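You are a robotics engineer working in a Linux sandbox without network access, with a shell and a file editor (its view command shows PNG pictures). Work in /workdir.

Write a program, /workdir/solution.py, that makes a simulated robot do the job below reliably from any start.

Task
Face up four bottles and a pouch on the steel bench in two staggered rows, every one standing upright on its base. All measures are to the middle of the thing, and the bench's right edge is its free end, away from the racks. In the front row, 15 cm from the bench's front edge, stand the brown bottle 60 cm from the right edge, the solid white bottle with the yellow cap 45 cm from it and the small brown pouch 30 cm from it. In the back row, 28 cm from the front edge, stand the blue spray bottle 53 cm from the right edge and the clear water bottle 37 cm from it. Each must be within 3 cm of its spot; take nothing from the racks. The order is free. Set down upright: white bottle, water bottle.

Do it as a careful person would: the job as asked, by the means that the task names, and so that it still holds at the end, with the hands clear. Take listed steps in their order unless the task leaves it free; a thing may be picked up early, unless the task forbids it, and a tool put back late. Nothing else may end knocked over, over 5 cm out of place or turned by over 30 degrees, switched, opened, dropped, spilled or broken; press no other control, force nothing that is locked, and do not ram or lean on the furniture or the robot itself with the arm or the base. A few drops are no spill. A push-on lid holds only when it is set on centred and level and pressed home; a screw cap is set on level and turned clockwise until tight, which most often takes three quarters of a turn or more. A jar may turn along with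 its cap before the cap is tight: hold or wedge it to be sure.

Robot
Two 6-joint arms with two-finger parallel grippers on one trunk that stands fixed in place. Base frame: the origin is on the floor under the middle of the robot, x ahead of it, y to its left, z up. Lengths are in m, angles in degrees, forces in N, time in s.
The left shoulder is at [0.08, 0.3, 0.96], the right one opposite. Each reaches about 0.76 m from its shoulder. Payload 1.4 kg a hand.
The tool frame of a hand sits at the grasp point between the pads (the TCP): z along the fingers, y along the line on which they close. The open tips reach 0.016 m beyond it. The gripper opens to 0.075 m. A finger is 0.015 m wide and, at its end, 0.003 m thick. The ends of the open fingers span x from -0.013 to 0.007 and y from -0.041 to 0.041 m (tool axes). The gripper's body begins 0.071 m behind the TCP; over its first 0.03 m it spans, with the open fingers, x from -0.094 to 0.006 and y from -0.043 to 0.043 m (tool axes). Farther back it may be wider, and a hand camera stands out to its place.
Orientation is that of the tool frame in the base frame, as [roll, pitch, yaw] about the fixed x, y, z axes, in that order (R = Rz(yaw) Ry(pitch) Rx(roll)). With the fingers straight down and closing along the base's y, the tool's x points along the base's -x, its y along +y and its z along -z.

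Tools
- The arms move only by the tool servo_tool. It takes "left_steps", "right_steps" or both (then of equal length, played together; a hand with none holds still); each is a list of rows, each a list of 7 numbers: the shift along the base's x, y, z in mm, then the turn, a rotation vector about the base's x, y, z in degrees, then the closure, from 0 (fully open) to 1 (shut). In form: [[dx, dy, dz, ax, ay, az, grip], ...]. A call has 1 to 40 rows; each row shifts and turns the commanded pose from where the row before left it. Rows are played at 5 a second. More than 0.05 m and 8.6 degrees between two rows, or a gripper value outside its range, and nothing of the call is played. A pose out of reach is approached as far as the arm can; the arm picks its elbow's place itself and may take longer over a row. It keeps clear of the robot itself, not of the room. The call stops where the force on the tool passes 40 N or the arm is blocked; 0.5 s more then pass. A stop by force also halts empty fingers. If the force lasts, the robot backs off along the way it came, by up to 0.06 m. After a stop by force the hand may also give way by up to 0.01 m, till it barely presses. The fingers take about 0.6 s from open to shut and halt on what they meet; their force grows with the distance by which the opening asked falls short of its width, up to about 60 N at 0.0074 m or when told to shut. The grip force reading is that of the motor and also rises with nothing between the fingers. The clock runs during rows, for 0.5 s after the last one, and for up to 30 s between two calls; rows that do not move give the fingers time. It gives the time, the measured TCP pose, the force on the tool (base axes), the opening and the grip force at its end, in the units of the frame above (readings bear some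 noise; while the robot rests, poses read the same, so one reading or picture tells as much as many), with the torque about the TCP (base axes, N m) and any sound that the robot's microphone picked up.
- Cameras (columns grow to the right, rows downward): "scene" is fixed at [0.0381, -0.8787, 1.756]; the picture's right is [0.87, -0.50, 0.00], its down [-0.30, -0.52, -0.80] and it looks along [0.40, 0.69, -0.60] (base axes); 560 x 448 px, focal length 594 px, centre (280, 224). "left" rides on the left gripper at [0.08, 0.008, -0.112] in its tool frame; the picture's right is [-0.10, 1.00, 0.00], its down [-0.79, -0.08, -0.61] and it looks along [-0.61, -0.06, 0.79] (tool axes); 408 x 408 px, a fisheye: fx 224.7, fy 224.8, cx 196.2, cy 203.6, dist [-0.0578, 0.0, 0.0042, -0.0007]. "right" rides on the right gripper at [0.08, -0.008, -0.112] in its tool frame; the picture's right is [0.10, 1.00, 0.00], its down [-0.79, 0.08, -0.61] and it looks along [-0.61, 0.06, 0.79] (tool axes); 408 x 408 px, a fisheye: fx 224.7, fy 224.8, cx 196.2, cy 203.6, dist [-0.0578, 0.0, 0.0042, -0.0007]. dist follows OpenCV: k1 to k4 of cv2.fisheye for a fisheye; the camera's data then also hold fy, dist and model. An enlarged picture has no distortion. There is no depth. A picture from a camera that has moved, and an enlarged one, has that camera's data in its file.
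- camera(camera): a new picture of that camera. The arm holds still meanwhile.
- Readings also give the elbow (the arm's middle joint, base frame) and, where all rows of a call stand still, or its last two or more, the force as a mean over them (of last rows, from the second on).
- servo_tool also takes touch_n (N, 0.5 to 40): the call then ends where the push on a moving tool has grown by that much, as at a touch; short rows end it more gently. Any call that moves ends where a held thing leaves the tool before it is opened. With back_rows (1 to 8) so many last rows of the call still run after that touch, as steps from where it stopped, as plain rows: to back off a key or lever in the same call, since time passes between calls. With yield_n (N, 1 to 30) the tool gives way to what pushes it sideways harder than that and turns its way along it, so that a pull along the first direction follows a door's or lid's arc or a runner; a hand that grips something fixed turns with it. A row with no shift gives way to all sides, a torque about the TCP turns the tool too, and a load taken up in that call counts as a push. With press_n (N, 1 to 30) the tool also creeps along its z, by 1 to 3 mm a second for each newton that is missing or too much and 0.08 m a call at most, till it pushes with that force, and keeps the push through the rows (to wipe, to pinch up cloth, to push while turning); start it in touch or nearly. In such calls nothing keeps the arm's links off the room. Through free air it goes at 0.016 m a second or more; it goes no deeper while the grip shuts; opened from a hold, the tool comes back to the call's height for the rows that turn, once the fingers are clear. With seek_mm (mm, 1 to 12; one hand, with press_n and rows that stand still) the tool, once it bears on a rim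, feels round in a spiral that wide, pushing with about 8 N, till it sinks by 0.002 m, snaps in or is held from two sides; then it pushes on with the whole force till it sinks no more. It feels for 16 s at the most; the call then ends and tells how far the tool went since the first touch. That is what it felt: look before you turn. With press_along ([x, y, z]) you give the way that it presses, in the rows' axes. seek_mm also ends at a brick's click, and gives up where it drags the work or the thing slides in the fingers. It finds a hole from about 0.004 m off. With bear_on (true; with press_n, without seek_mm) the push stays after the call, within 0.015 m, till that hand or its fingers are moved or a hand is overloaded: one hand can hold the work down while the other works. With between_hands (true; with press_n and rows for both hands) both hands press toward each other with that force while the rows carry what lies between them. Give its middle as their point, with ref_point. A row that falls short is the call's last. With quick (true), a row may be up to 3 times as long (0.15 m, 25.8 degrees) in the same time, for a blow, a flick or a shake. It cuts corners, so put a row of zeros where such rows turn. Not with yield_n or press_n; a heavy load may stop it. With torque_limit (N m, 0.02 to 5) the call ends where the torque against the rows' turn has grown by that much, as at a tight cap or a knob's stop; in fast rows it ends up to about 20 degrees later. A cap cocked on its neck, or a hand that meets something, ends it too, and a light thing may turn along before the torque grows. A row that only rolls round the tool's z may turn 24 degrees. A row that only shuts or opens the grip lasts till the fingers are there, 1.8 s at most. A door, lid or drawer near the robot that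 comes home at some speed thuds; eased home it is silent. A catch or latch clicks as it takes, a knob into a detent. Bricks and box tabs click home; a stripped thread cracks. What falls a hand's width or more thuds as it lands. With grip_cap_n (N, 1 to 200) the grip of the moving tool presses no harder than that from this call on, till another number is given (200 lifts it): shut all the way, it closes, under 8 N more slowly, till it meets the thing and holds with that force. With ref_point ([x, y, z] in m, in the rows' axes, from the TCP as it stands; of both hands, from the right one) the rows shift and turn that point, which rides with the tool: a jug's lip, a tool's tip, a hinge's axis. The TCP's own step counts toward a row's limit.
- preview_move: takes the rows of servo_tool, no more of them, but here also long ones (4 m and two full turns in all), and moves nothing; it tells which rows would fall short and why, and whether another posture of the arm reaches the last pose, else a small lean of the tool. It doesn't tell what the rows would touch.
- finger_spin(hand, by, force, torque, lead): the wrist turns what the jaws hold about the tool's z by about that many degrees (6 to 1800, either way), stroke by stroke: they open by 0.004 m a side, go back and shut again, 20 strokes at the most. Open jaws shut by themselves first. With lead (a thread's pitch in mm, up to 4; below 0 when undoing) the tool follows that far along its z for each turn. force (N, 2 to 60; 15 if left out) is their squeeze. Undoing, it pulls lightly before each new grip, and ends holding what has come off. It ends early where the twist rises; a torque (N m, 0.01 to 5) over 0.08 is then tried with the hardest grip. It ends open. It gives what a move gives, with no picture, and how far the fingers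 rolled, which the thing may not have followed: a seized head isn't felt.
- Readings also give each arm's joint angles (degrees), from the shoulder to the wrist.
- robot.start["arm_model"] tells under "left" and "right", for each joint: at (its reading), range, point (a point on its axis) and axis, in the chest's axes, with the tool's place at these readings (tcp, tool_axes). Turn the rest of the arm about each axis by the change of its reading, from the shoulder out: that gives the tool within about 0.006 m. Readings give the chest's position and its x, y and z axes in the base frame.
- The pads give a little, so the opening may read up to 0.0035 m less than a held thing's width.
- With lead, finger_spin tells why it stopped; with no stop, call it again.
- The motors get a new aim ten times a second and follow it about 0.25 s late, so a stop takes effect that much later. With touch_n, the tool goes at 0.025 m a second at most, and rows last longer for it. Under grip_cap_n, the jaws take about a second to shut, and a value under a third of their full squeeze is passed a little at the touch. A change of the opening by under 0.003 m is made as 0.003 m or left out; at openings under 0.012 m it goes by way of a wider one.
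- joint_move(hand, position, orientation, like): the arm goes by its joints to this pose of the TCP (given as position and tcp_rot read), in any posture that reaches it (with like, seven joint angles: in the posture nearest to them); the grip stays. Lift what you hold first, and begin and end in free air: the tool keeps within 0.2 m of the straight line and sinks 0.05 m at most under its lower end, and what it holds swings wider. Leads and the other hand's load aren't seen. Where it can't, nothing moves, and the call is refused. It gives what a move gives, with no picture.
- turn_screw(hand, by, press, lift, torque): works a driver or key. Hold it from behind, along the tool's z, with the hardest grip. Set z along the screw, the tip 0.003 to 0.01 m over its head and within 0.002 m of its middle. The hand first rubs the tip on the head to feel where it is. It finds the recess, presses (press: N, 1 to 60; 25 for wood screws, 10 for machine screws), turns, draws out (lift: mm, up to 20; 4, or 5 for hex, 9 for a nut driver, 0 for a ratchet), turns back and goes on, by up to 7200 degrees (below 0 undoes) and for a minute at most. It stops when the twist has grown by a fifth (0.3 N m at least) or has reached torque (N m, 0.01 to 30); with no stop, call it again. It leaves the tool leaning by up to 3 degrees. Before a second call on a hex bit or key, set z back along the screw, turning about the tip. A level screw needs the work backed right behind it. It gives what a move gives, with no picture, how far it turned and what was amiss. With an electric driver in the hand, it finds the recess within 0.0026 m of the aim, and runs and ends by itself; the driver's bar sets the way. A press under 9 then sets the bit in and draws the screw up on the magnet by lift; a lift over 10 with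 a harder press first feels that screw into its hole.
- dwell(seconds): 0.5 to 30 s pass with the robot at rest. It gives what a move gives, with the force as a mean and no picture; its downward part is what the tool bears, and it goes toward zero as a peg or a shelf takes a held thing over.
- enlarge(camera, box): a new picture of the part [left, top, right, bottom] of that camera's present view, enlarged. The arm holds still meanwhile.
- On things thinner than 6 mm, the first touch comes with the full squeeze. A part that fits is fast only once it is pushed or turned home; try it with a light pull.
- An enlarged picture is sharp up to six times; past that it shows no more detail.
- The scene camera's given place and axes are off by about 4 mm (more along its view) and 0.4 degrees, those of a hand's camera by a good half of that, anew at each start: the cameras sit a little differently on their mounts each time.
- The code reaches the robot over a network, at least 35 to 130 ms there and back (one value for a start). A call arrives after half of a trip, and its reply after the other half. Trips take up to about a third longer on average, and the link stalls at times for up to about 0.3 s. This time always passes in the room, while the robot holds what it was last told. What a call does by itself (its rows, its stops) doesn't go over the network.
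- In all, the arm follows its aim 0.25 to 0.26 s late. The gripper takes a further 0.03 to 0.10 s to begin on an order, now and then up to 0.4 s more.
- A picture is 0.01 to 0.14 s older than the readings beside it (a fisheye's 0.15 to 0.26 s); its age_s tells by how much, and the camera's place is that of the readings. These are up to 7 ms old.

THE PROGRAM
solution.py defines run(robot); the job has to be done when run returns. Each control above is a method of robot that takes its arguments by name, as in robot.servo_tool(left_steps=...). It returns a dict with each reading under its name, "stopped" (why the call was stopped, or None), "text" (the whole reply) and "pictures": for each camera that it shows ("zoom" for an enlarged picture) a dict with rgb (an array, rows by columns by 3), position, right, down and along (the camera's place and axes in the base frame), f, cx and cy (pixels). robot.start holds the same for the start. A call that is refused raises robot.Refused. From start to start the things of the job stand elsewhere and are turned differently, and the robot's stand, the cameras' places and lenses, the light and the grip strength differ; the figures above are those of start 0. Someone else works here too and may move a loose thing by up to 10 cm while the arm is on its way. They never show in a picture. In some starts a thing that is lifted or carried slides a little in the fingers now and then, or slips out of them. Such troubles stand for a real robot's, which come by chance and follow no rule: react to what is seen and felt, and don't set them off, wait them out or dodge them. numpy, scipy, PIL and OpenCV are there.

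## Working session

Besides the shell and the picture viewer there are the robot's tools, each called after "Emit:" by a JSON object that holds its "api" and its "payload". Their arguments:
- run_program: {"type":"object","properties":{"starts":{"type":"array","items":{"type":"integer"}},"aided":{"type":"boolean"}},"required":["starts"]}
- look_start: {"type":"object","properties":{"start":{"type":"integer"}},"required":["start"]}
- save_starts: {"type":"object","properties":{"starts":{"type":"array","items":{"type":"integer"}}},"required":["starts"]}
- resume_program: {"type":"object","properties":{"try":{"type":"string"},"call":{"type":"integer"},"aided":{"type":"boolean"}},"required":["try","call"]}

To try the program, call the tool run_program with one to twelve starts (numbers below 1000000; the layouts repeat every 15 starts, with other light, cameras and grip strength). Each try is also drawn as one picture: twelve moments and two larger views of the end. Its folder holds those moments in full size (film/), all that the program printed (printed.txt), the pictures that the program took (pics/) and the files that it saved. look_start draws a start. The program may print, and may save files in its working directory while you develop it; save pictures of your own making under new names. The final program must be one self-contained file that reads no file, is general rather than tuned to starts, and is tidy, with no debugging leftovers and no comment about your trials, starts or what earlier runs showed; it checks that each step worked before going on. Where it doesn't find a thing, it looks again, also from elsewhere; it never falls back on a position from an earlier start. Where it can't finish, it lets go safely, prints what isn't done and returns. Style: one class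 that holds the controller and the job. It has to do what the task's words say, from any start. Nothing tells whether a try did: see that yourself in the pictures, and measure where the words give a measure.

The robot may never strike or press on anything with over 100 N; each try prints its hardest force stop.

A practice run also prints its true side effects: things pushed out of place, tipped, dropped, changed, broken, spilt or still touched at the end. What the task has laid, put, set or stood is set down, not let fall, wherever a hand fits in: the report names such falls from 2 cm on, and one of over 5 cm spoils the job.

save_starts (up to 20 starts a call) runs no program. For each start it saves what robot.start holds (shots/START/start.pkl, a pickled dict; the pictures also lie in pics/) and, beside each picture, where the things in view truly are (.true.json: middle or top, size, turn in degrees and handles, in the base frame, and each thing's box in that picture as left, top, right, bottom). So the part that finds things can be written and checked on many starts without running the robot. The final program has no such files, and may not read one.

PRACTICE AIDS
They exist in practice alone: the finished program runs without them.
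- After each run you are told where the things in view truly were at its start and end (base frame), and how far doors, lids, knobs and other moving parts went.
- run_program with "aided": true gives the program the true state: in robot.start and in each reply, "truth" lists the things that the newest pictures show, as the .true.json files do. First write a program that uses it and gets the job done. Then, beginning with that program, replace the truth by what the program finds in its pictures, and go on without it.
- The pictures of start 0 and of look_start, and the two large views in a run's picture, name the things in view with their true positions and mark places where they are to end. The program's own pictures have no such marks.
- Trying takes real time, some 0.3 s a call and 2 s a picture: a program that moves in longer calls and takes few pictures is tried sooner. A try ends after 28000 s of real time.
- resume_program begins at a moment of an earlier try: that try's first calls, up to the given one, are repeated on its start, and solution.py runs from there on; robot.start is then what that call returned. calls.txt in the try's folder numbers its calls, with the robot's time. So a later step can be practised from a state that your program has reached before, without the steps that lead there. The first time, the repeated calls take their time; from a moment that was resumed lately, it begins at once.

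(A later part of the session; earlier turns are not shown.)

View /workdir/pics/m0.png

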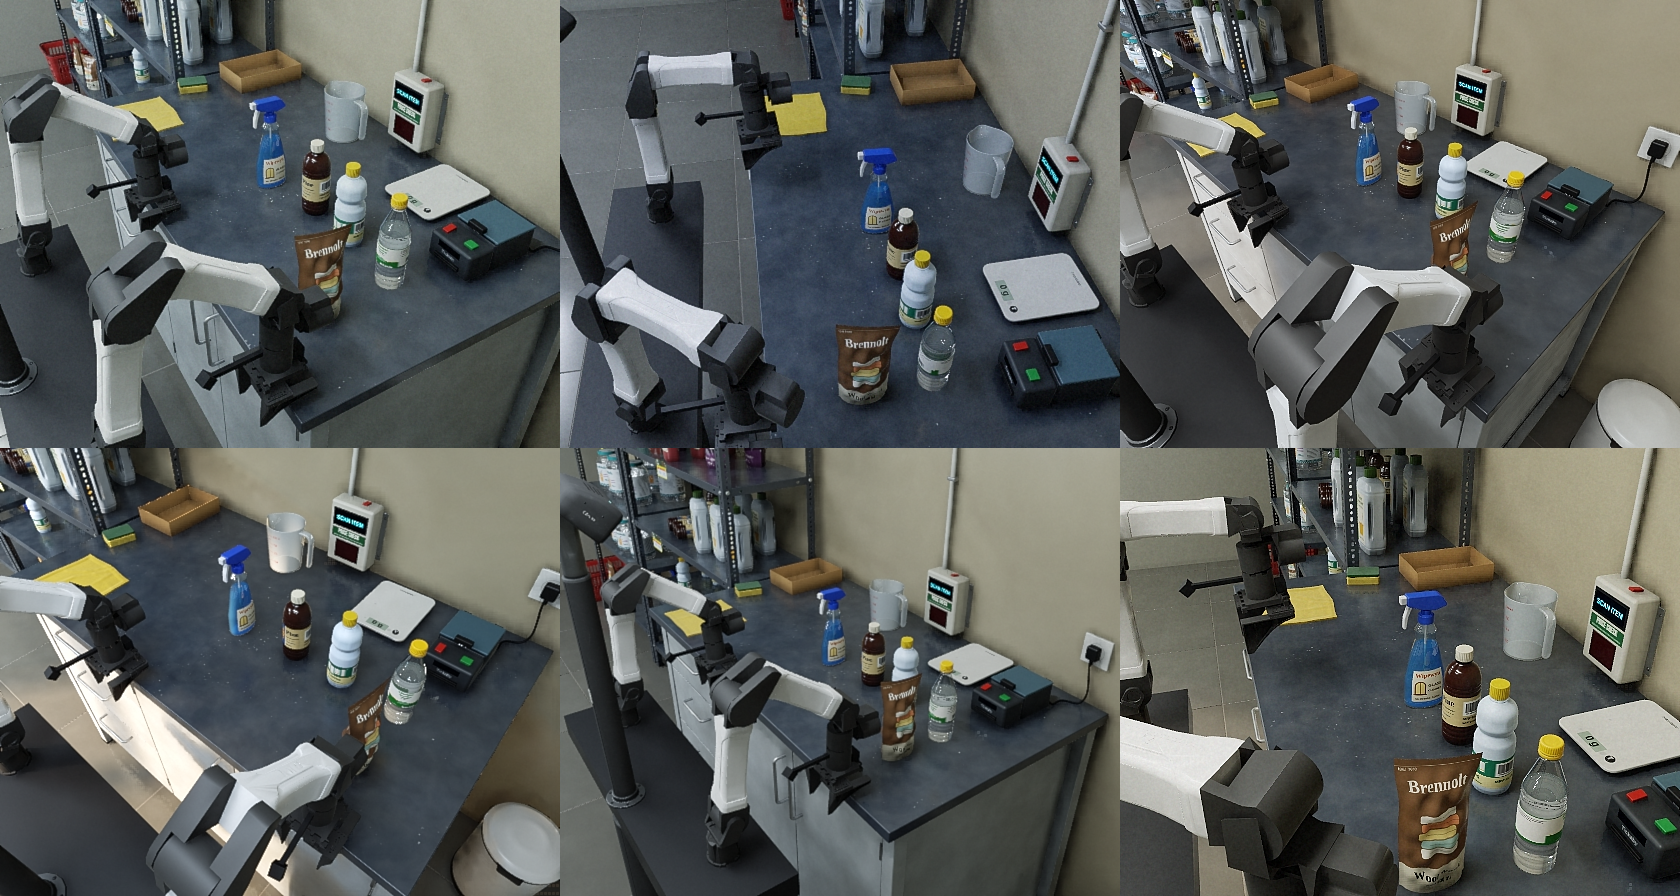

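View /workdir/pics/m1.png

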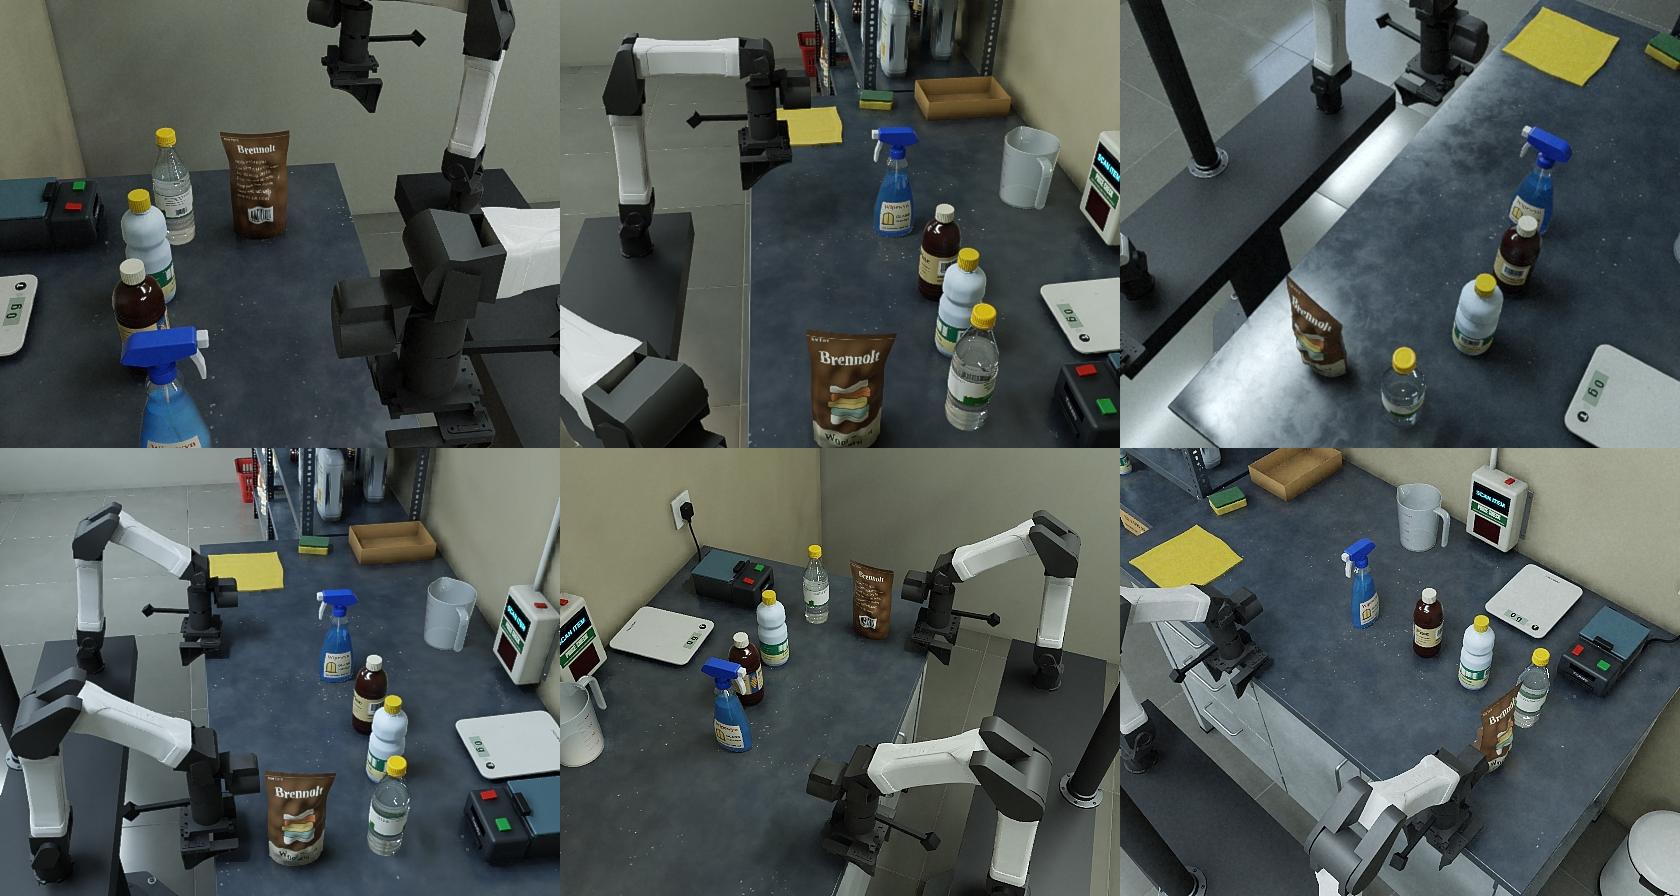

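View /workdir/pics/m2.png

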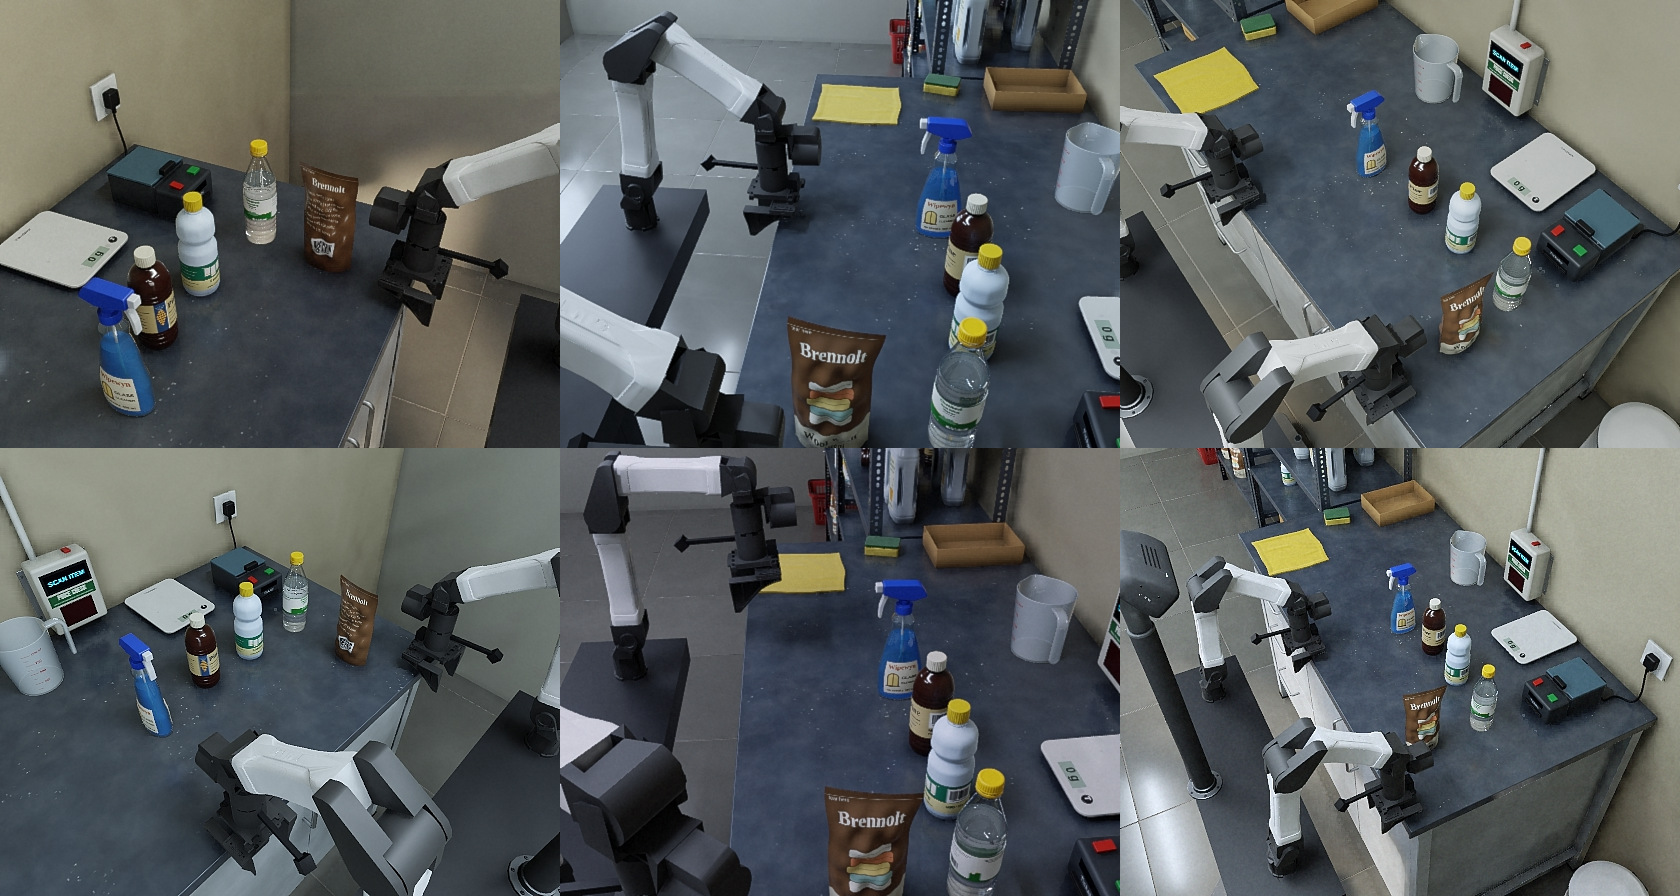

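```bash
cd /workdir; cat > tab.py <<'E'
import json,pickle,sys,numpy as np
for s in map(int,sys.argv[1:]):
    d=pickle.load(open(f'shots/{s}/start.pkl','rb'))
    T={}
    for c in ('scene','left','right'):
        for t in json.load(open(f'shots/{s}/pics/000_{c}.true.json'))['things']: T[t['name']]=t
    p=d['pictures']['scene']
    print('==',s,'cam',p['position'],p['along'],p['f'],p['rgb'].shape,'L',d['left_position'],d['left_tcp_rot'],'R',d['right_position'],'chest',d['chest position'])
    for n,t in T.items():
        if 'door' in n or 'trigger' in n: continue
        print('   ',n,t.get('centre',t.get('top')),t.get('size'),t.get('yaw'),t.get('tilt'))
E
python3 tab.py $(seq 0 19)
```

```text
== 0 cam [ 0.0381 -0.8787  1.756 ] [ 0.3965  0.6937 -0.6012] 594.5 (448, 560, 3) L [0.3072, 0.3008, 0.8854] [179.7, 0.4, 179.7] R [0.3081, -0.2978, 0.8847] chest [0.0, 0.0001, 0.96]
    pine disinfectant bottle [0.705, 0.12, 0.992] [0.068, 0.068, 0.185] -90.0 0
    bench front strip [0.49, 0.315, 0.9] [1.36, 0.26] -90.0 None
    fabric whitener bottle [0.705, -0.02, 0.998] [0.068, 0.068, 0.197] -90.0 0
    glass cleaner spray bottle [0.665, 0.28, 1.02] [0.095, 0.052, 0.241] 0.0 0
    stock bench [0.879, 0.315, 0.9] [1.36, 0.487] -90.0 None
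    water bottle [0.699, -0.179, 1.006] [0.064, 0.064, 0.213] -86.0 0
    small wool wash pouch [0.52, -0.191, 1.007] [0.113, 0.062, 0.215] 0.0 0
== 1 cam [ 0.3442 -0.9735  1.9881] [ 0.1051  0.7087 -0.6977] 615.4 (448, 560, 3) L [0.3033, 0.2996, 1.0318] [-179.5, -0.9, 179.9] R [0.2372, -0.4632, 1.0348] chest [-0.0, -0.0001, 0.96]
    pine disinfectant bottle [0.639, -0.03, 0.992] [0.068, 0.068, 0.185] -90.0 0
    bench front strip [0.44, 0.165, 0.9] [1.36, 0.26] -90.0 None
    fabric whitener bottle [0.639, -0.17, 0.998] [0.068, 0.068, 0.197] -90.0 0
    glass cleaner spray bottle [0.608, 0.126, 1.02] [0.095, 0.052, 0.241] 0.0 0
    stock bench [0.828, 0.165, 0.9] [1.36, 0.487] -90.0 None
    water bottle [0.637, -0.324, 1.006] [0.064, 0.064, 0.213] 162.0 0
    small wool wash pouch [0.499, -0.333, 1.007] [0.113, 0.062, 0.215] 0.0 0
    microfibre cloth [0.442, 0.663, 0.903] None None None
    lid [0.637, -0.324, 1.11] [0.032, 0.032, 0.013] 162.0 0
    top bench drawer [0.49, 0.557, 0.744] None None None
== 2 cam [ 0.025  -0.5173  1.564 ] [ 0.5359  0.5568 -0.6346] 418.5 (448, 560, 3) L [0.3055, 0.3027, 0.8852] [179.6, 0.0, -180.0] R [0.3061, -0.2982, 0.8845] chest [-0.0001, -0.0001, 0.9601]
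    pine disinfectant bottle [0.705, 0.137, 0.992] [0.068, 0.068, 0.185] -90.0 0
    bench front strip [0.49, 0.315, 0.9] [1.36, 0.26] -90.0 None
    fabric whitener bottle [0.705, -0.003, 0.998] [0.068, 0.068, 0.197] -90.0 0
    glass cleaner spray bottle [0.663, 0.263, 1.02] [0.095, 0.052, 0.241] 0.0 0
    water bottle [0.68, -0.178, 1.006] [0.064, 0.064, 0.213] -75.0 0
    small wool wash pouch [0.506, -0.17, 1.007] [0.113, 0.062, 0.215] 0.0 0
== 3 cam [ 0.0629 -0.4576  1.6724] [ 0.5157  0.4427 -0.7335] 428.2 (448, 560, 3) L [0.3059, 0.3007, 0.8854] [179.5, 0.0, 179.6] R [0.3068, -0.3001, 0.8848] chest [0.0001, 0.0, 0.9601]
    pine disinfectant bottle [0.686, 0.02, 0.992] [0.068, 0.068, 0.185] -90.0 0
    bench front strip [0.49, 0.215, 0.9] [1.36, 0.26] -90.0 None
    fabric whitener bottle [0.686, -0.12, 0.998] [0.068, 0.068, 0.197] -90.0 0
    glass cleaner spray bottle [0.663, 0.192, 1.02] [0.095, 0.052, 0.241] 0.0 0
    stock bench [0.879, 0.215, 0.9] [1.36, 0.487] -90.0 None
    water bottle [0.682, -0.278, 1.006] [0.064, 0.064, 0.213] -65.0 0
    small wool wash pouch [0.525, -0.272, 1.007] [0.113, 0.062, 0.215] 0.0 0
    top bench drawer [0.54, 0.607, 0.744] None None None
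    lid [0.682, -0.278, 1.11] [0.032, 0.032, 0.013] -65.0 0
== 4 cam [-0.2828 -1.2018  1.8418] [ 0.4985  0.707  -0.5016] 615.4 (448, 560, 3) L [0.3049, 0.3023, 0.8888] [179.6, -0.1, 180.0] R [0.3067, -0.3004, 0.8845] chest [0.0001, 0.0, 0.96]
    pine disinfectant bottle [0.705, 0.02, 0.992] [0.068, 0.068, 0.185] -90.0 0
    bench front strip [0.49, 0.215, 0.9] [1.36, 0.26] -90.0 None
    fabric whitener bottle [0.705, -0.12, 0.998] [0.068, 0.068, 0.197] -90.0 0
    glass cleaner spray bottle [0.678, 0.19, 1.02] [0.095, 0.052, 0.241] 0.0 0
    stock bench [0.879, 0.215, 0.9] [1.36, 0.487] -90.0 None
    water bottle [0.68, -0.293, 1.006] [0.064, 0.064, 0.213] -96.0 0
    small wool wash pouch [0.551, -0.282, 1.007] [0.113, 0.062, 0.215] 0.0 0
    top bench drawer [0.54, 0.607, 0.744] None None None
    lid [0.68, -0.293, 1.11] [0.032, 0.032, 0.013] -96.0 0
== 5 cam [ 0.2649 -0.8245  1.5946] [ 0.2527  0.8201 -0.5135] 615.4 (448, 560, 3) L [0.3032, 0.3, 1.0323] [179.6, -0.8, 179.5] R [0.2366, -0.4629, 1.0345] chest [0.0002, -0.0001, 0.96]
    pine disinfectant bottle [0.655, 0.032, 0.992] [0.068, 0.068, 0.185] -90.0 0
    bench front strip [0.44, 0.215, 0.9] [1.36, 0.26] -90.0 None
    fabric whitener bottle [0.655, -0.108, 0.998] [0.068, 0.068, 0.197] -90.0 0
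    glass cleaner spray bottle [0.626, 0.165, 1.02] [0.095, 0.052, 0.241] 0.0 0
    stock bench [0.828, 0.215, 0.9] [1.36, 0.487] -90.0 None
    water bottle [0.645, -0.28, 1.006] [0.064, 0.064, 0.213] 55.0 0
    small wool wash pouch [0.497, -0.264, 1.007] [0.113, 0.062, 0.215] 0.0 0
    cream cap [0.655, 0.032, 1.079] [0.03, 0.03, 0.019] -90.0 0
== 6 cam [0.5454 0.6747 1.6179] [-0.0845 -0.7796 -0.6205] 615.4 (448, 560, 3) L [0.3081, 0.3021, 1.0332] [179.7, 0.8, -179.9] R [0.237, -0.4625, 1.0346] chest [0.0001, -0.0001, 0.9601]
    pine disinfectant bottle [0.668, 0.07, 0.992] [0.068, 0.068, 0.185] -90.0 0
    bench front strip [0.44, 0.265, 0.9] [1.36, 0.26] -90.0 None
    fabric whitener bottle [0.668, -0.07, 0.998] [0.068, 0.068, 0.197] -90.0 0
    glass cleaner spray bottle [0.617, 0.241, 1.02] [0.095, 0.052, 0.241] 0.0 0
    water bottle [0.634, -0.22, 1.006] [0.064, 0.064, 0.213] 85.0 0
    small wool wash pouch [0.489, -0.219, 1.007] [0.113, 0.062, 0.215] 0.0 0
    cream cap [0.668, 0.07, 1.079] [0.03, 0.03, 0.019] -90.0 0
== 7 cam [ 0.3796 -0.7948  1.6808] [ 0.0922  0.8052 -0.5859] 615.4 (448, 560, 3) L [0.3065, 0.3025, 1.0317] [179.6, 0.2, 179.9] R [0.2357, -0.4596, 1.0338] chest [-0.0001, 0.0001, 0.96]
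    pine disinfectant bottle [0.655, 0.052, 0.992] [0.068, 0.068, 0.185] -90.0 0
    bench front strip [0.44, 0.265, 0.9] [1.36, 0.26] -90.0 None
    fabric whitener bottle [0.655, -0.088, 0.998] [0.068, 0.068, 0.197] -90.0 0
    glass cleaner spray bottle [0.605, 0.252, 1.02] [0.095, 0.052, 0.241] 0.0 0
    stock bench [0.828, 0.265, 0.9] [1.36, 0.487] -90.0 None
    water bottle [0.634, -0.227, 1.006] [0.064, 0.064, 0.213] 34.0 0
    small wool wash pouch [0.456, -0.245, 1.007] [0.113, 0.062, 0.215] 0.0 0
    cream cap [0.655, 0.052, 1.079] [0.03, 0.03, 0.019] -90.0 0
== 8 cam [ 0.7863 -0.4831  1.8653] [-0.3231  0.4765 -0.8176] 590.6 (448, 560, 3) L [0.3058, 0.2979, 1.0326] [-179.7, 0.0, 179.4] R [0.2368, -0.4629, 1.0342] chest [-0.0001, -0.0001, 0.9597]
    pine disinfectant bottle [0.655, 0.089, 0.992] [0.068, 0.068, 0.185] -90.0 0
    bench front strip [0.44, 0.265, 0.9] [1.36, 0.26] -90.0 None
    fabric whitener bottle [0.655, -0.051, 0.998] [0.068, 0.068, 0.197] -90.0 0
    glass cleaner spray bottle [0.615, 0.225, 1.02] [0.095, 0.052, 0.241] 0.0 0
    stock bench [0.828, 0.265, 0.9] [1.36, 0.487] -90.0 None
    water bottle [0.625, -0.221, 1.006] [0.064, 0.064, 0.213] 67.0 0
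    small wool wash pouch [0.469, -0.224, 1.007] [0.113, 0.062, 0.215] 0.0 0
    cream cap [0.655, 0.089, 1.079] [0.03, 0.03, 0.019] -90.0 0
== 9 cam [ 0.3986 -1.0049  1.8545] [ 0.0996  0.7691 -0.6314] 615.4 (448, 560, 3) L [0.3062, 0.2986, 0.8848] [-179.8, 0.2, 179.5] R [0.3063, -0.2998, 0.8842] chest [0.0, 0.0001, 0.96]
    pine disinfectant bottle [0.705, -0.046, 0.992] [0.068, 0.068, 0.185] -90.0 0
    bench front strip [0.49, 0.165, 0.9] [1.36, 0.26] -90.0 None
    fabric whitener bottle [0.705, -0.186, 0.998] [0.068, 0.068, 0.197] -90.0 0
    glass cleaner spray bottle [0.664, 0.134, 1.02] [0.095, 0.052, 0.241] 0.0 0
    stock bench [0.879, 0.165, 0.9] [1.36, 0.487] -90.0 None
    water bottle [0.665, -0.349, 1.006] [0.064, 0.064, 0.213] 107.0 0
    small wool wash pouch [0.508, -0.35, 1.007] [0.113, 0.062, 0.215] 0.0 0
    top bench drawer [0.54, 0.557, 0.744] None None None
    microfibre cloth [0.492, 0.663, 0.903] None None None
    lid [0.665, -0.349, 1.11] [0.032, 0.032, 0.013] 107.0 0
== 10 cam [0.1889 0.8214 1.9029] [ 0.2441 -0.6591 -0.7113] 581.8 (448, 560, 3) L [0.3059, 0.2983, 0.8847] [-179.7, 0.1, 179.6] R [0.3057, -0.2983, 0.8845] chest [-0.0001, 0.0, 0.9599]
    pine disinfectant bottle [0.705, 0.039, 0.992] [0.068, 0.068, 0.185] -90.0 0
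    bench front strip [0.49, 0.215, 0.9] [1.36, 0.26] -90.0 None
    fabric whitener bottle [0.705, -0.101, 0.998] [0.068, 0.068, 0.197] -90.0 0
    glass cleaner spray bottle [0.67, 0.169, 1.02] [0.095, 0.052, 0.241] 0.0 0
    stock bench [0.879, 0.215, 0.9] [1.36, 0.487] -90.0 None
    water bottle [0.668, -0.284, 1.006] [0.064, 0.064, 0.213] -1.0 0
    small wool wash pouch [0.52, -0.277, 1.007] [0.113, 0.062, 0.215] 0.0 0
    top bench drawer [0.54, 0.607, 0.744] None None None
    lid [0.668, -0.284, 1.11] [0.032, 0.032, 0.013] -1.0 0
== 11 cam [-0.0531 -0.5654  1.9964] [ 0.4605  0.4183 -0.783 ] 598.2 (448, 560, 3) L [0.3022, 0.3019, 0.8889] [179.9, -0.9, -180.0] R [0.3065, -0.2999, 0.8847] chest [0.0001, -0.0001, 0.96]
    pine disinfectant bottle [0.687, 0.02, 0.992] [0.068, 0.068, 0.185] -90.0 0
    bench front strip [0.49, 0.215, 0.9] [1.36, 0.26] -90.0 None
    fabric whitener bottle [0.687, -0.12, 0.998] [0.068, 0.068, 0.197] -90.0 0
    glass cleaner spray bottle [0.655, 0.199, 1.02] [0.095, 0.052, 0.241] 0.0 0
    stock bench [0.879, 0.215, 0.9] [1.36, 0.487] -90.0 None
    water bottle [0.68, -0.267, 1.006] [0.064, 0.064, 0.213] 57.0 0
    small wool wash pouch [0.553, -0.272, 1.007] [0.113, 0.062, 0.215] 0.0 0
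    top bench drawer [0.54, 0.607, 0.744] None None None
    lid [0.68, -0.267, 1.11] [0.032, 0.032, 0.013] 57.0 0
== 12 cam [0.2223 0.5393 1.6834] [ 0.3328 -0.7205 -0.6083] 615.4 (448, 560, 3) L [0.3028, 0.2987, 0.8923] [-179.7, -0.6, 179.5] R [0.3055, -0.3007, 0.8843] chest [0.0, 0.0002, 0.9601]
    pine disinfectant bottle [0.705, -0.016, 0.992] [0.068, 0.068, 0.185] -90.0 0
    bench front strip [0.49, 0.165, 0.9] [1.36, 0.26] -90.0 None
    fabric whitener bottle [0.705, -0.156, 0.998] [0.068, 0.068, 0.197] -90.0 0
    glass cleaner spray bottle [0.665, 0.111, 1.02] [0.095, 0.052, 0.241] 0.0 0
    stock bench [0.879, 0.165, 0.9] [1.36, 0.487] -90.0 None
    water bottle [0.671, -0.334, 1.006] [0.064, 0.064, 0.213] 179.0 0
    small wool wash pouch [0.525, -0.316, 1.007] [0.113, 0.062, 0.215] 0.0 0
    top bench drawer [0.54, 0.557, 0.744] None None None
    microfibre cloth [0.492, 0.663, 0.903] None None None
    lid [0.671, -0.334, 1.11] [0.032, 0.032, 0.013] 179.0 0
== 13 cam [ 0.5382 -0.6682  1.6107] [-0.0621  0.794  -0.6048] 586.6 (448, 560, 3) L [0.3056, 0.3002, 0.8842] [179.6, 0.0, 179.5] R [0.3094, -0.3004, 0.8857] chest [0.0001, 0.0001, 0.96]
    pine disinfectant bottle [0.705, 0.106, 0.992] [0.068, 0.068, 0.185] -90.0 0
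    bench front strip [0.49, 0.315, 0.9] [1.36, 0.26] -90.0 None
    fabric whitener bottle [0.705, -0.034, 0.998] [0.068, 0.068, 0.197] -90.0 0
    glass cleaner spray bottle [0.665, 0.266, 1.02] [0.095, 0.052, 0.241] 0.0 0
    stock bench [0.879, 0.315, 0.9] [1.36, 0.487] -90.0 None
    water bottle [0.662, -0.191, 1.006] [0.064, 0.064, 0.213] -28.0 0
    small wool wash pouch [0.507, -0.203, 1.007] [0.113, 0.062, 0.215] 0.0 0
    lid [0.662, -0.191, 1.11] [0.032, 0.032, 0.013] -29.0 0
== 14 cam [ 0.1293 -0.6715  2.045 ] [ 0.3547  0.4643 -0.8116] 601.8 (448, 560, 3) L [0.3072, 0.2977, 0.8852] [-179.7, 0.4, 179.4] R [0.3065, -0.3, 0.8846] chest [0.0, -0.0, 0.9601]
    pine disinfectant bottle [0.705, 0.004, 0.992] [0.068, 0.068, 0.185] -90.0 0
    bench front strip [0.49, 0.215, 0.9] [1.36, 0.26] -90.0 None
    fabric whitener bottle [0.705, -0.136, 0.998] [0.068, 0.068, 0.197] -90.0 0
    glass cleaner spray bottle [0.671, 0.171, 1.02] [0.095, 0.052, 0.241] 0.0 0
    stock bench [0.879, 0.215, 0.9] [1.36, 0.487] -90.0 None
    water bottle [0.69, -0.308, 1.006] [0.064, 0.064, 0.213] -77.0 0
    small wool wash pouch [0.552, -0.315, 1.007] [0.113, 0.062, 0.215] 0.0 0
    top bench drawer [0.54, 0.607, 0.744] None None None
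    lid [0.69, -0.308, 1.11] [0.032, 0.032, 0.013] -77.0 0
== 15 cam [0.0799 0.5072 1.6285] [ 0.4934 -0.5113 -0.7037] 426.1 (448, 560, 3) L [0.3064, 0.2996, 0.8854] [179.7, 0.3, 179.5] R [0.3073, -0.3025, 0.8846] chest [0.0, -0.0001, 0.9601]
    pine disinfectant bottle [0.705, 0.12, 0.992] [0.068, 0.068, 0.185] -90.0 0
    bench front strip [0.49, 0.315, 0.9] [1.36, 0.26] -90.0 None
    fabric whitener bottle [0.705, -0.02, 0.998] [0.068, 0.068, 0.197] -90.0 0
    glass cleaner spray bottle [0.665, 0.28, 1.02] [0.095, 0.052, 0.241] 0.0 0
    stock bench [0.879, 0.315, 0.9] [1.36, 0.487] -90.0 None
    water bottle [0.699, -0.179, 1.006] [0.064, 0.064, 0.213] -86.0 0
    small wool wash pouch [0.52, -0.191, 1.007] [0.113, 0.062, 0.215] 0.0 0
== 16 cam [ 0.4123 -0.8202  1.6281] [ 0.0666  0.809  -0.584 ] 615.4 (448, 560, 3) L [0.3035, 0.3002, 1.0326] [-179.6, -0.7, 179.9] R [0.2369, -0.4633, 1.0348] chest [0.0, -0.0001, 0.9601]
    pine disinfectant bottle [0.639, -0.03, 0.992] [0.068, 0.068, 0.185] -90.0 0
    bench front strip [0.44, 0.165, 0.9] [1.36, 0.26] -90.0 None
    fabric whitener bottle [0.639, -0.17, 0.998] [0.068, 0.068, 0.197] -90.0 0
    glass cleaner spray bottle [0.608, 0.126, 1.02] [0.095, 0.052, 0.241] 0.0 0
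    stock bench [0.828, 0.165, 0.9] [1.36, 0.487] -90.0 None
    water bottle [0.637, -0.324, 1.006] [0.064, 0.064, 0.213] 162.0 0
    small wool wash pouch [0.499, -0.333, 1.007] [0.113, 0.062, 0.215] 0.0 0
    microfibre cloth [0.442, 0.663, 0.903] None None None
    lid [0.637, -0.324, 1.11] [0.032, 0.032, 0.013] 162.0 0
    top bench drawer [0.49, 0.557, 0.744] None None None
== 17 cam [-7.0000e-04 -1.0218e+00  2.2124e+00] [ 0.3168  0.6141 -0.7229] 615.4 (448, 560, 3) L [0.306, 0.3004, 0.8852] [179.5, 0.1, 179.5] R [0.3061, -0.3023, 0.8844] chest [0.0002, 0.0002, 0.96]
    pine disinfectant bottle [0.705, 0.137, 0.992] [0.068, 0.068, 0.185] -90.0 0
    bench front strip [0.49, 0.315, 0.9] [1.36, 0.26] -90.0 None
    fabric whitener bottle [0.705, -0.003, 0.998] [0.068, 0.068, 0.197] -90.0 0
    glass cleaner spray bottle [0.663, 0.263, 1.02] [0.095, 0.052, 0.241] 0.0 0
    stock bench [0.879, 0.315, 0.9] [1.36, 0.487] -90.0 None
    water bottle [0.68, -0.178, 1.006] [0.064, 0.064, 0.213] -75.0 0
    small wool wash pouch [0.506, -0.17, 1.007] [0.113, 0.062, 0.215] 0.0 0
== 18 cam [ 0.2749 -0.9174  1.8472] [ 0.2327  0.7463 -0.6236] 615.4 (448, 560, 3) L [0.3055, 0.3001, 0.8858] [-179.6, 0.0, 180.0] R [0.3069, -0.3, 0.8847] chest [-0.0001, 0.0, 0.9601]
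    pine disinfectant bottle [0.686, 0.02, 0.992] [0.068, 0.068, 0.185] -90.0 0
    bench front strip [0.49, 0.215, 0.9] [1.36, 0.26] -90.0 None
    fabric whitener bottle [0.686, -0.12, 0.998] [0.068, 0.068, 0.197] -90.0 0
    glass cleaner spray bottle [0.663, 0.192, 1.02] [0.095, 0.052, 0.241] 0.0 0
    stock bench [0.879, 0.215, 0.9] [1.36, 0.487] -90.0 None
    water bottle [0.682, -0.278, 1.006] [0.064, 0.064, 0.213] -65.0 0
    small wool wash pouch [0.525, -0.272, 1.007] [0.113, 0.062, 0.215] 0.0 0
    top bench drawer [0.54, 0.607, 0.744] None None None
    lid [0.682, -0.278, 1.11] [0.032, 0.032, 0.013] -65.0 0
== 19 cam [-0.1251  0.8135  1.7103] [ 0.4996 -0.6543 -0.5677] 614.4 (448, 560, 3) L [0.3032, 0.2993, 0.889] [-179.6, -0.6, 179.8] R [0.3067, -0.2997, 0.8845] chest [-0.0001, 0.0001, 0.9599]
    pine disinfectant bottle [0.705, 0.02, 0.992] [0.068, 0.068, 0.185] -90.0 0
    bench front strip [0.49, 0.215, 0.9] [1.36, 0.26] -90.0 None
    fabric whitener bottle [0.705, -0.12, 0.998] [0.068, 0.068, 0.197] -90.0 0
    glass cleaner spray bottle [0.678, 0.19, 1.02] [0.095, 0.052, 0.241] 0.0 0
    stock bench [0.879, 0.215, 0.9] [1.36, 0.487] -90.0 None
    water bottle [0.68, -0.293, 1.006] [0.064, 0.064, 0.213] -96.0 0
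    small wool wash pouch [0.551, -0.282, 1.007] [0.113, 0.062, 0.215] 0.0 0
    top bench drawer [0.54, 0.607, 0.744] None None None
    lid [0.68, -0.293, 1.11] [0.032, 0.032, 0.013] -96.0 0
```

```bash
cd /workdir; cat > kin.py <<'E'
import numpy as np, pickle
from scipy.spatial.transform import Rotation as Rot
d=pickle.load(open('shots/0/start.pkl','rb'))
def fk(m,q,frames=False):
    R=np.eye(3);t=np.zeros(3);pts=[]
    for i in range(7):
        p=np.array(m['point'][i]);a=np.array(m['axis'][i])
        pts.append(R@p+t+[0,0,.96])
        if np.linalg.norm(a)<.5: continue
        r=Rot.from_rotvec(a/np.linalg.norm(a)*np.radians(q[i]-m['at'][i])).as_matrix()
        t=t+R@(p-r@p);R=R@r
    P=R@np.array(m['tcp'])+t+[0,0,.96];A=R@np.array(m['tool_axes']).T
    return (P,A,pts) if frames else (P,A)
if __name__=='__main__':
    np.set_printoptions(precision=4,suppress=True)
    for h in('left','right'):
        m=d['arm_model'][h]
        print(Rot.from_euler('xyz',d[h+'_tcp_rot'],degrees=True).as_matrix())
        for q in ([0,0,0,0,0,90,0],[0,0,0,90,0,90,0],[10,0,0,90,0,90,0],[0,0,0,90,0,100,0],[0,0,0,90,0,90,10]):
            P,A,pts=fk(m,q,True);print(h,q,P,'\n',A,'\n',np.array(pts))
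E
python3 kin.py
python3 - <<'E'
from PIL import Image
im=Image.open('/workdir/shots/6/pics/000_scene.png').crop((280,0,560,224)).resize((1120,896),Image.LANCZOS);im.save('/workdir/pics/a.png')
E
```

```text
[[-1.      0.0052  0.007 ]
 [ 0.0052  1.      0.0052]
 [-0.007   0.0052 -1.    ]]
left [0, 0, 0, 0, 0, 90, 0] [0.0641 0.3    1.7093] 
 [[ 1.     -0.      0.0001]
 [ 0.0001  1.      0.    ]
 [-0.0001 -0.0001  1.    ]] 
 [[ 0.06    0.3     0.9191]
 [ 0.08    0.3     0.96  ]
 [ 0.08    0.3     0.96  ]
 [ 0.08    0.2999  1.224 ]
 [ 0.02    0.2999  1.469 ]
 [-0.0195  0.3     1.5429]
 [ 0.0201  0.3001  1.5783]]
left [0, 0, 0, 90, 0, 90, 0] [0.5653 0.3    1.24  ] 
 [[-0.0001 -0.0002  1.    ]
 [ 0.      1.      0.0001]
 [-1.     -0.     -0.0001]] 
 [[0.06   0.3    0.9191]
 [0.08   0.3    0.96  ]
 [0.08   0.3    0.96  ]
 [0.08   0.2999 1.224 ]
 [0.325  0.3    1.284 ]
 [0.399  0.3    1.3235]
 [0.4343 0.3001 1.2839]]
left [10, 0, 0, 90, 0, 90, 0] [0.5577 0.2123 1.24  ] 
 [[-0.0001  0.1735  0.9849]
 [ 0.      0.9849 -0.1735]
 [-1.     -0.     -0.0001]] 
 [[0.06   0.3    0.9191]
 [0.0797 0.2965 0.96  ]
 [0.0797 0.2965 0.96  ]
 [0.0797 0.2965 1.224 ]
 [0.321  0.2539 1.284 ]
 [0.3938 0.2411 1.3235]
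 [0.4287 0.2351 1.2839]]
left [0, 0, 0, 90, 0, 100, 0] [0.5628 0.3289 1.24  ] 
 [[-0.0001 -0.1738  0.9848]
 [ 0.      0.9848  0.1738]
 [-1.     -0.     -0.0001]] 
 [[0.06   0.3    0.9191]
 [0.08   0.3    0.96  ]
 [0.08   0.3    0.96  ]
 [0.08   0.2999 1.224 ]
 [0.325  0.3    1.284 ]
 [0.399  0.3    1.3235]
 [0.4338 0.3062 1.2839]]
left [0, 0, 0, 90, 0, 90, 10] [0.5653 0.2924 1.2406] 
 [[-0.0001 -0.0002  1.    ]
 [-0.1736  0.9848  0.0001]
 [-0.9848 -0.1737 -0.0001]] 
 [[0.06   0.3    0.9191]
 [0.08   0.3    0.96  ]
 [0.08   0.3    0.96  ]
 [0.08   0.2999 1.224 ]
 [0.325  0.3    1.284 ]
 [0.399  0.3    1.3235]
 [0.4343 0.3001 1.2839]]
[[-0.9999 -0.0105  0.0104]
 [-0.0105  0.9999  0.0053]
 [-0.0105  0.0052 -0.9999]]
right [0, 0, 0, 0, 0, 90, 0] [ 0.0642 -0.3     1.7092] 
 [[ 1.      0.      0.0001]
 [-0.0001  1.     -0.0001]
 [-0.0001  0.0001  1.    ]] 
 [[ 0.06   -0.3     0.9191]
 [ 0.08   -0.3     0.96  ]
 [ 0.08   -0.3     0.96  ]
 [ 0.0801 -0.3     1.224 ]
 [ 0.0201 -0.2999  1.469 ]
 [-0.0194 -0.3     1.543 ]
 [ 0.0202 -0.3     1.5783]]
right [0, 0, 0, 90, 0, 90, 0] [ 0.5653 -0.3     1.2399] 
 [[-0.0001  0.0001  1.    ]
 [-0.      1.     -0.0001]
 [-1.      0.0001 -0.0001]] 
 [[ 0.06   -0.3     0.9191]
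 [ 0.08   -0.3     0.96  ]
 [ 0.08   -0.3     0.96  ]
 [ 0.0801 -0.3     1.224 ]
 [ 0.3251 -0.3     1.284 ]
 [ 0.3991 -0.3     1.3235]
 [ 0.4344 -0.3     1.2839]]
right [10, 0, 0, 90, 0, 90, 0] [ 0.5576 -0.2123  1.2399] 
 [[-0.     -0.1735  0.9848]
 [-0.      0.9848  0.1735]
 [-1.      0.0001 -0.0001]] 
 [[ 0.06   -0.3     0.9191]
 [ 0.0797 -0.2965  0.96  ]
 [ 0.0797 -0.2965  0.96  ]
 [ 0.0798 -0.2965  1.224 ]
 [ 0.321  -0.2539  1.284 ]
 [ 0.3939 -0.2411  1.3235]
 [ 0.4287 -0.235   1.2839]]
right [0, 0, 0, 90, 0, 100, 0] [ 0.5628 -0.3289  1.2399] 
 [[-0.0001  0.1738  0.9848]
 [-0.      0.9848 -0.1738]
 [-1.      0.     -0.0001]] 
 [[ 0.06   -0.3     0.9191]
 [ 0.08   -0.3     0.96  ]
 [ 0.08   -0.3     0.96  ]
 [ 0.0801 -0.3     1.224 ]
 [ 0.3251 -0.3     1.284 ]
 [ 0.3991 -0.3     1.3235]
 [ 0.4338 -0.3061  1.2839]]
right [0, 0, 0, 90, 0, 90, 10] [ 0.5653 -0.2924  1.2405] 
 [[-0.      0.0001  1.    ]
 [ 0.1736  0.9848 -0.0001]
 [-0.9848  0.1737 -0.0001]] 
 [[ 0.06   -0.3     0.9191]
 [ 0.08   -0.3     0.96  ]
 [ 0.08   -0.3     0.96  ]
 [ 0.0801 -0.3     1.224 ]
 [ 0.3251 -0.3     1.284 ]
 [ 0.3991 -0.3     1.3235]
 [ 0.4344 -0.3     1.2839]]
```

Emit:
{"api": "look_start", "payload": {"start": 1}}

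```text
clock: 0.0
left_position: [0.3033, 0.2996, 1.0318]
left_tcp_rot: [-179.5, -0.9, 179.9]
left_force: [-0.3, 0.8, -0.3]
left_torque: [0.03, 0.0, 0.0]
left_finger_gap: 0.0751
left_grip_force: 0.0
left_joint angles: [-0.2, 5.1, 0.0, 87.6, 88.2, 89.5, -0.3]
left_elbow: [0.1028, 0.3, 1.2231]
right_position: [0.2372, -0.4632, 1.0348]
right_tcp_rot: [-179.5, 0.1, 179.7]
right_force: [-0.1, 0.8, -0.2]
right_torque: [0.01, 0.03, 0.04]
right_finger_gap: 0.0751
right_grip_force: 0.1
right_joint angles: [-36.2, 1.3, 0.0, 90.7, 87.5, 90.4, -35.9]
right_elbow: [0.0811, -0.315, 1.224]
chest position: [-0.0, -0.0001, 0.96]
chest axes: [[1.0, 0.0, 0.0], [0.0, 1.0, 0.0], [0.0, 0.0, 1.0]]
pictures: runs/002_start1/pics/000_scene.png, runs/002_start1/pics/000_right.png, runs/002_start1/pics/000_left.png
```

View /workdir/runs/002_start1/pics/000_scene.png

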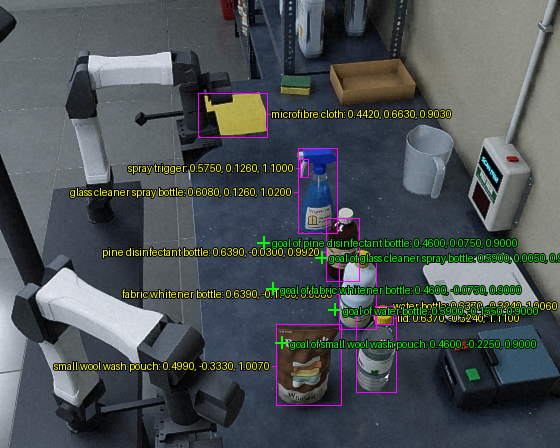

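View /workdir/pics/a.png

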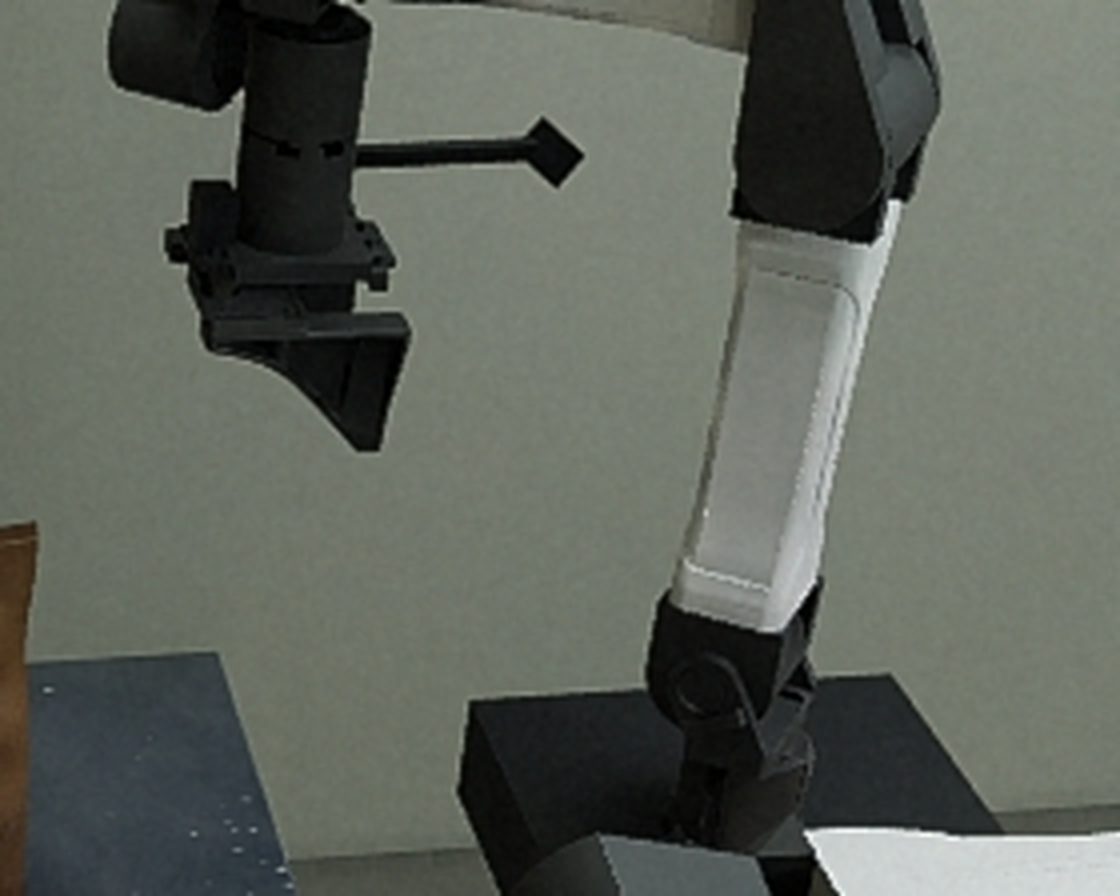

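```bash
cd /workdir; cat > base.py <<'E'
import numpy as np, cv2, pickle
from scipy.spatial.transform import Rotation as Rot
np.set_printoptions(precision=4,suppress=True,linewidth=200)
def hand_rot(yaw,pitch,roll=0):
    return Rot.from_euler('ZYZ',[yaw,90+pitch,roll],degrees=True).as_matrix()
def ik(hand,P,R):
    s=1 if hand=='left' else -1
    W=P-0.1663*R[:,2]-0.044*R[:,0]-np.array([0.06,0.3*s,0.96])
    a=np.arctan2(W[1],W[0]);er=np.array([np.cos(a),np.sin(a),0]);n=np.array([-np.sin(a),np.cos(a),0])
    z=R[:,2];side=np.arcsin(z@n);pe=np.arctan2(z@er,z[2])
    r=W@er-0.02-0.074*np.sin(pe);h=W[2]-0.074*np.cos(pe)
    L1,L2=0.264,np.hypot(.245,.06);D=np.hypot(r,h)
    if D>L1+L2: return None,D
    el=np.arccos((D*D-L1*L1-L2*L2)/(2*L1*L2))
    q2=np.arctan2(r,h)-np.arctan2(L2*np.sin(el),L1+L2*np.cos(el))
    q4=el+np.arctan2(.06,.245);q5=pe-q2-q4
    x0=np.cos(pe)*er-np.sin(pe)*np.array([0,0,1]);y0=np.cross(z,x0)
    q7=np.arctan2(R[:,0]@y0,R[:,0]@x0)
    return np.degrees([-s*a,q2,0,q4,q5,np.pi/2+s*side,-s*q7]),D
class B:
    def __init__(s,robot):
        s.r=robot;s.last=robot.start;s.n=0;s.log=[]
        s.cmd={h:s.pose(h) for h in('left','right')};s.grip={'left':0.,'right':0.}
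    def pose(s,h):
        return np.array(s.last[h+'_position']),Rot.from_euler('xyz',s.last[h+'_tcp_rot'],degrees=True).as_matrix()
    def rows(s,h,P,R,step,ang,n=None):
        P0,R0=s.cmd[h];d=P-P0;rv=np.degrees(Rot.from_matrix(R@R0.T).as_rotvec())
        if n is None: return max(1,int(np.ceil(max(np.linalg.norm(d)/step,np.linalg.norm(rv)/ang))))
        return [[*(d*1000/n),*(rv/n),s.grip[h]] for _ in range(n)]
    def go(s,step=.03,ang=6,rest=1,kw={},**T):
        n=max(s.rows(h,*T[h],step,ang) for h in T)
        a={h+'_steps':[list(map(float,r)) for r in s.rows(h,*T[h],step,ang,n)+[[0]*6+[s.grip[h]]]*rest] for h in T}
        s.last=o=s.r.servo_tool(**a,**kw)
        for h in T:
            s.cmd[h]=(np.array(T[h][0]),T[h][1]);P,R=s.pose(h)
            print(h,'t',o['clock'],'to',T[h][0],'err',(P-T[h][0])*1000,np.degrees(Rot.from_matrix(R@T[h][1].T).as_rotvec()),'F',o[h+'_force'],'gap',o[h+'_finger_gap'],o[h+'_grip_force'],'q',o[h+'_joint angles'],o['stopped'],list(o.get('pictures',{})))
        return o
    def keep(s,tag,o):
        s.log.append((tag,o));pickle.dump(s.log,open('log.pkl','wb'));return o
E
cat > e1.py <<'E'
def run(robot):
    b=B(robot);A=np.array
    T={t['name']:t for t in robot.start['truth']}
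    print(robot.start.keys())
    o=b.go(left=(A([.29,.3,1.03]),hand_rot(0,85)),right=(A([.29,-.3,1.03]),hand_rot(0,85)))
    print(o['text']);print(o.keys())
    o=b.go(left=b.cmd['left'],right=b.cmd['right'])
    o=b.go(left=b.cmd['left'],right=b.cmd['right'])
    o=b.go(left=(A([.36,.3,1.12]),hand_rot(0,45)),right=(A([.36,-.3,1.12]),hand_rot(0,45)))
    for c in('scene','left','right'): b.keep(c,robot.camera(camera=c))
    for n,t in T.items():
        if 'bottle' in n or 'pouch' in n:
            l,tp,r,bt=t['box'];cx,cy=(l+r)/2,(tp+bt)/2;h=(bt-tp)/2+6
            o=b.keep(n,robot.enlarge(camera='scene',box=[cx-h,cy-h,cx+h,cy+h]));print(o['text']);print({k:(v if k!='rgb' else v.shape) for k,v in o['pictures']['zoom'].items()})
    o=b.go(left=(A([.57,.28,1.12]),hand_rot(0,15)),right=(A([.42,-.2,1.12]),hand_rot(0,30)))
    for c in('scene','left','right'): b.keep(c,robot.camera(camera=c))
    o=b.go(left=(A([.50,.28,1.10]),hand_rot(-10,10)))
    o=b.go(left=(A([.50,.2,1.09]),hand_rot(-15,10)))
    o=b.go(left=(A([.63,.14,1.08]),hand_rot(-15,10)))
    for c in('scene','left'): b.keep(c,robot.camera(camera=c))
    o=b.keep('z',robot.enlarge(camera='left',box=[120,80,280,240]));print(o['text']);print({k:(v if k!='rgb' else v.shape) for k,v in o['pictures']['zoom'].items()})
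E
cat base.py e1.py > solution.py
python3 - <<'E'
import sys;sys.path.insert(0,'/workdir')
from base import *
from kin import fk,d
for h in('left','right'):
  for P,y,p in(([.57,.28,1.12],0,15),([.36,.3,1.12],0,45),([.63,.14,1.08],-35,10),([.29,.3,1.03],0,85)):
    P=np.array(P)*[1,1 if h=='left' else -1,1];R=hand_rot(y,p)
    q,D=ik(h,P,R);print(h,q,D); 
    if q is not None: P2,R2=fk(d['arm_model'][h],q);print(P2-P,np.abs(R2-R).max())
E
```

```text
left [ 3.1732  3.8227  0.     99.6405  1.5587 93.065   0.8221] 0.37800814640975894
[ 0.  0. -0.] 0.00019098516377362624
left [ -0.     -18.8342   0.      96.4455  57.3887  90.      -0.    ] 0.38765835768489837
[ 0.  0. -0.] 0.00017503123011532819
left [  9.0535  23.5193   0.      88.3595 -10.7843  64.4763  -4.8296] 0.41072048388050936
[ 0.      0.     -0.0001] 0.00014234679779845383
left [-0.     -3.1318  0.     95.5488 82.5831 90.     -0.    ] 0.39031314215218704
[-0.  0. -0.] 0.00011300839685660807
right [ 3.1732  3.8227  0.     99.6405  1.5587 93.065   0.8221] 0.37800814640975894
[-0.     -0.     -0.0001] 0.00012839016786647225
right [  0.     -18.8342   0.      96.4455  57.3887  90.       0.    ] 0.38765835768489837
[-0.0001 -0.     -0.    ] 0.0001352308987136948
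right [ 29.4434  39.3665   0.      60.7331  12.1317 152.6796  19.9579] 0.4734959936395389
[-0.0001  0.     -0.0001] 0.00011177256637556754
right [ 0.     -3.1318  0.     95.5488 82.5831 90.      0.    ] 0.39031314215218704
[-0. -0.  0.] 0.00011510760285494922
```

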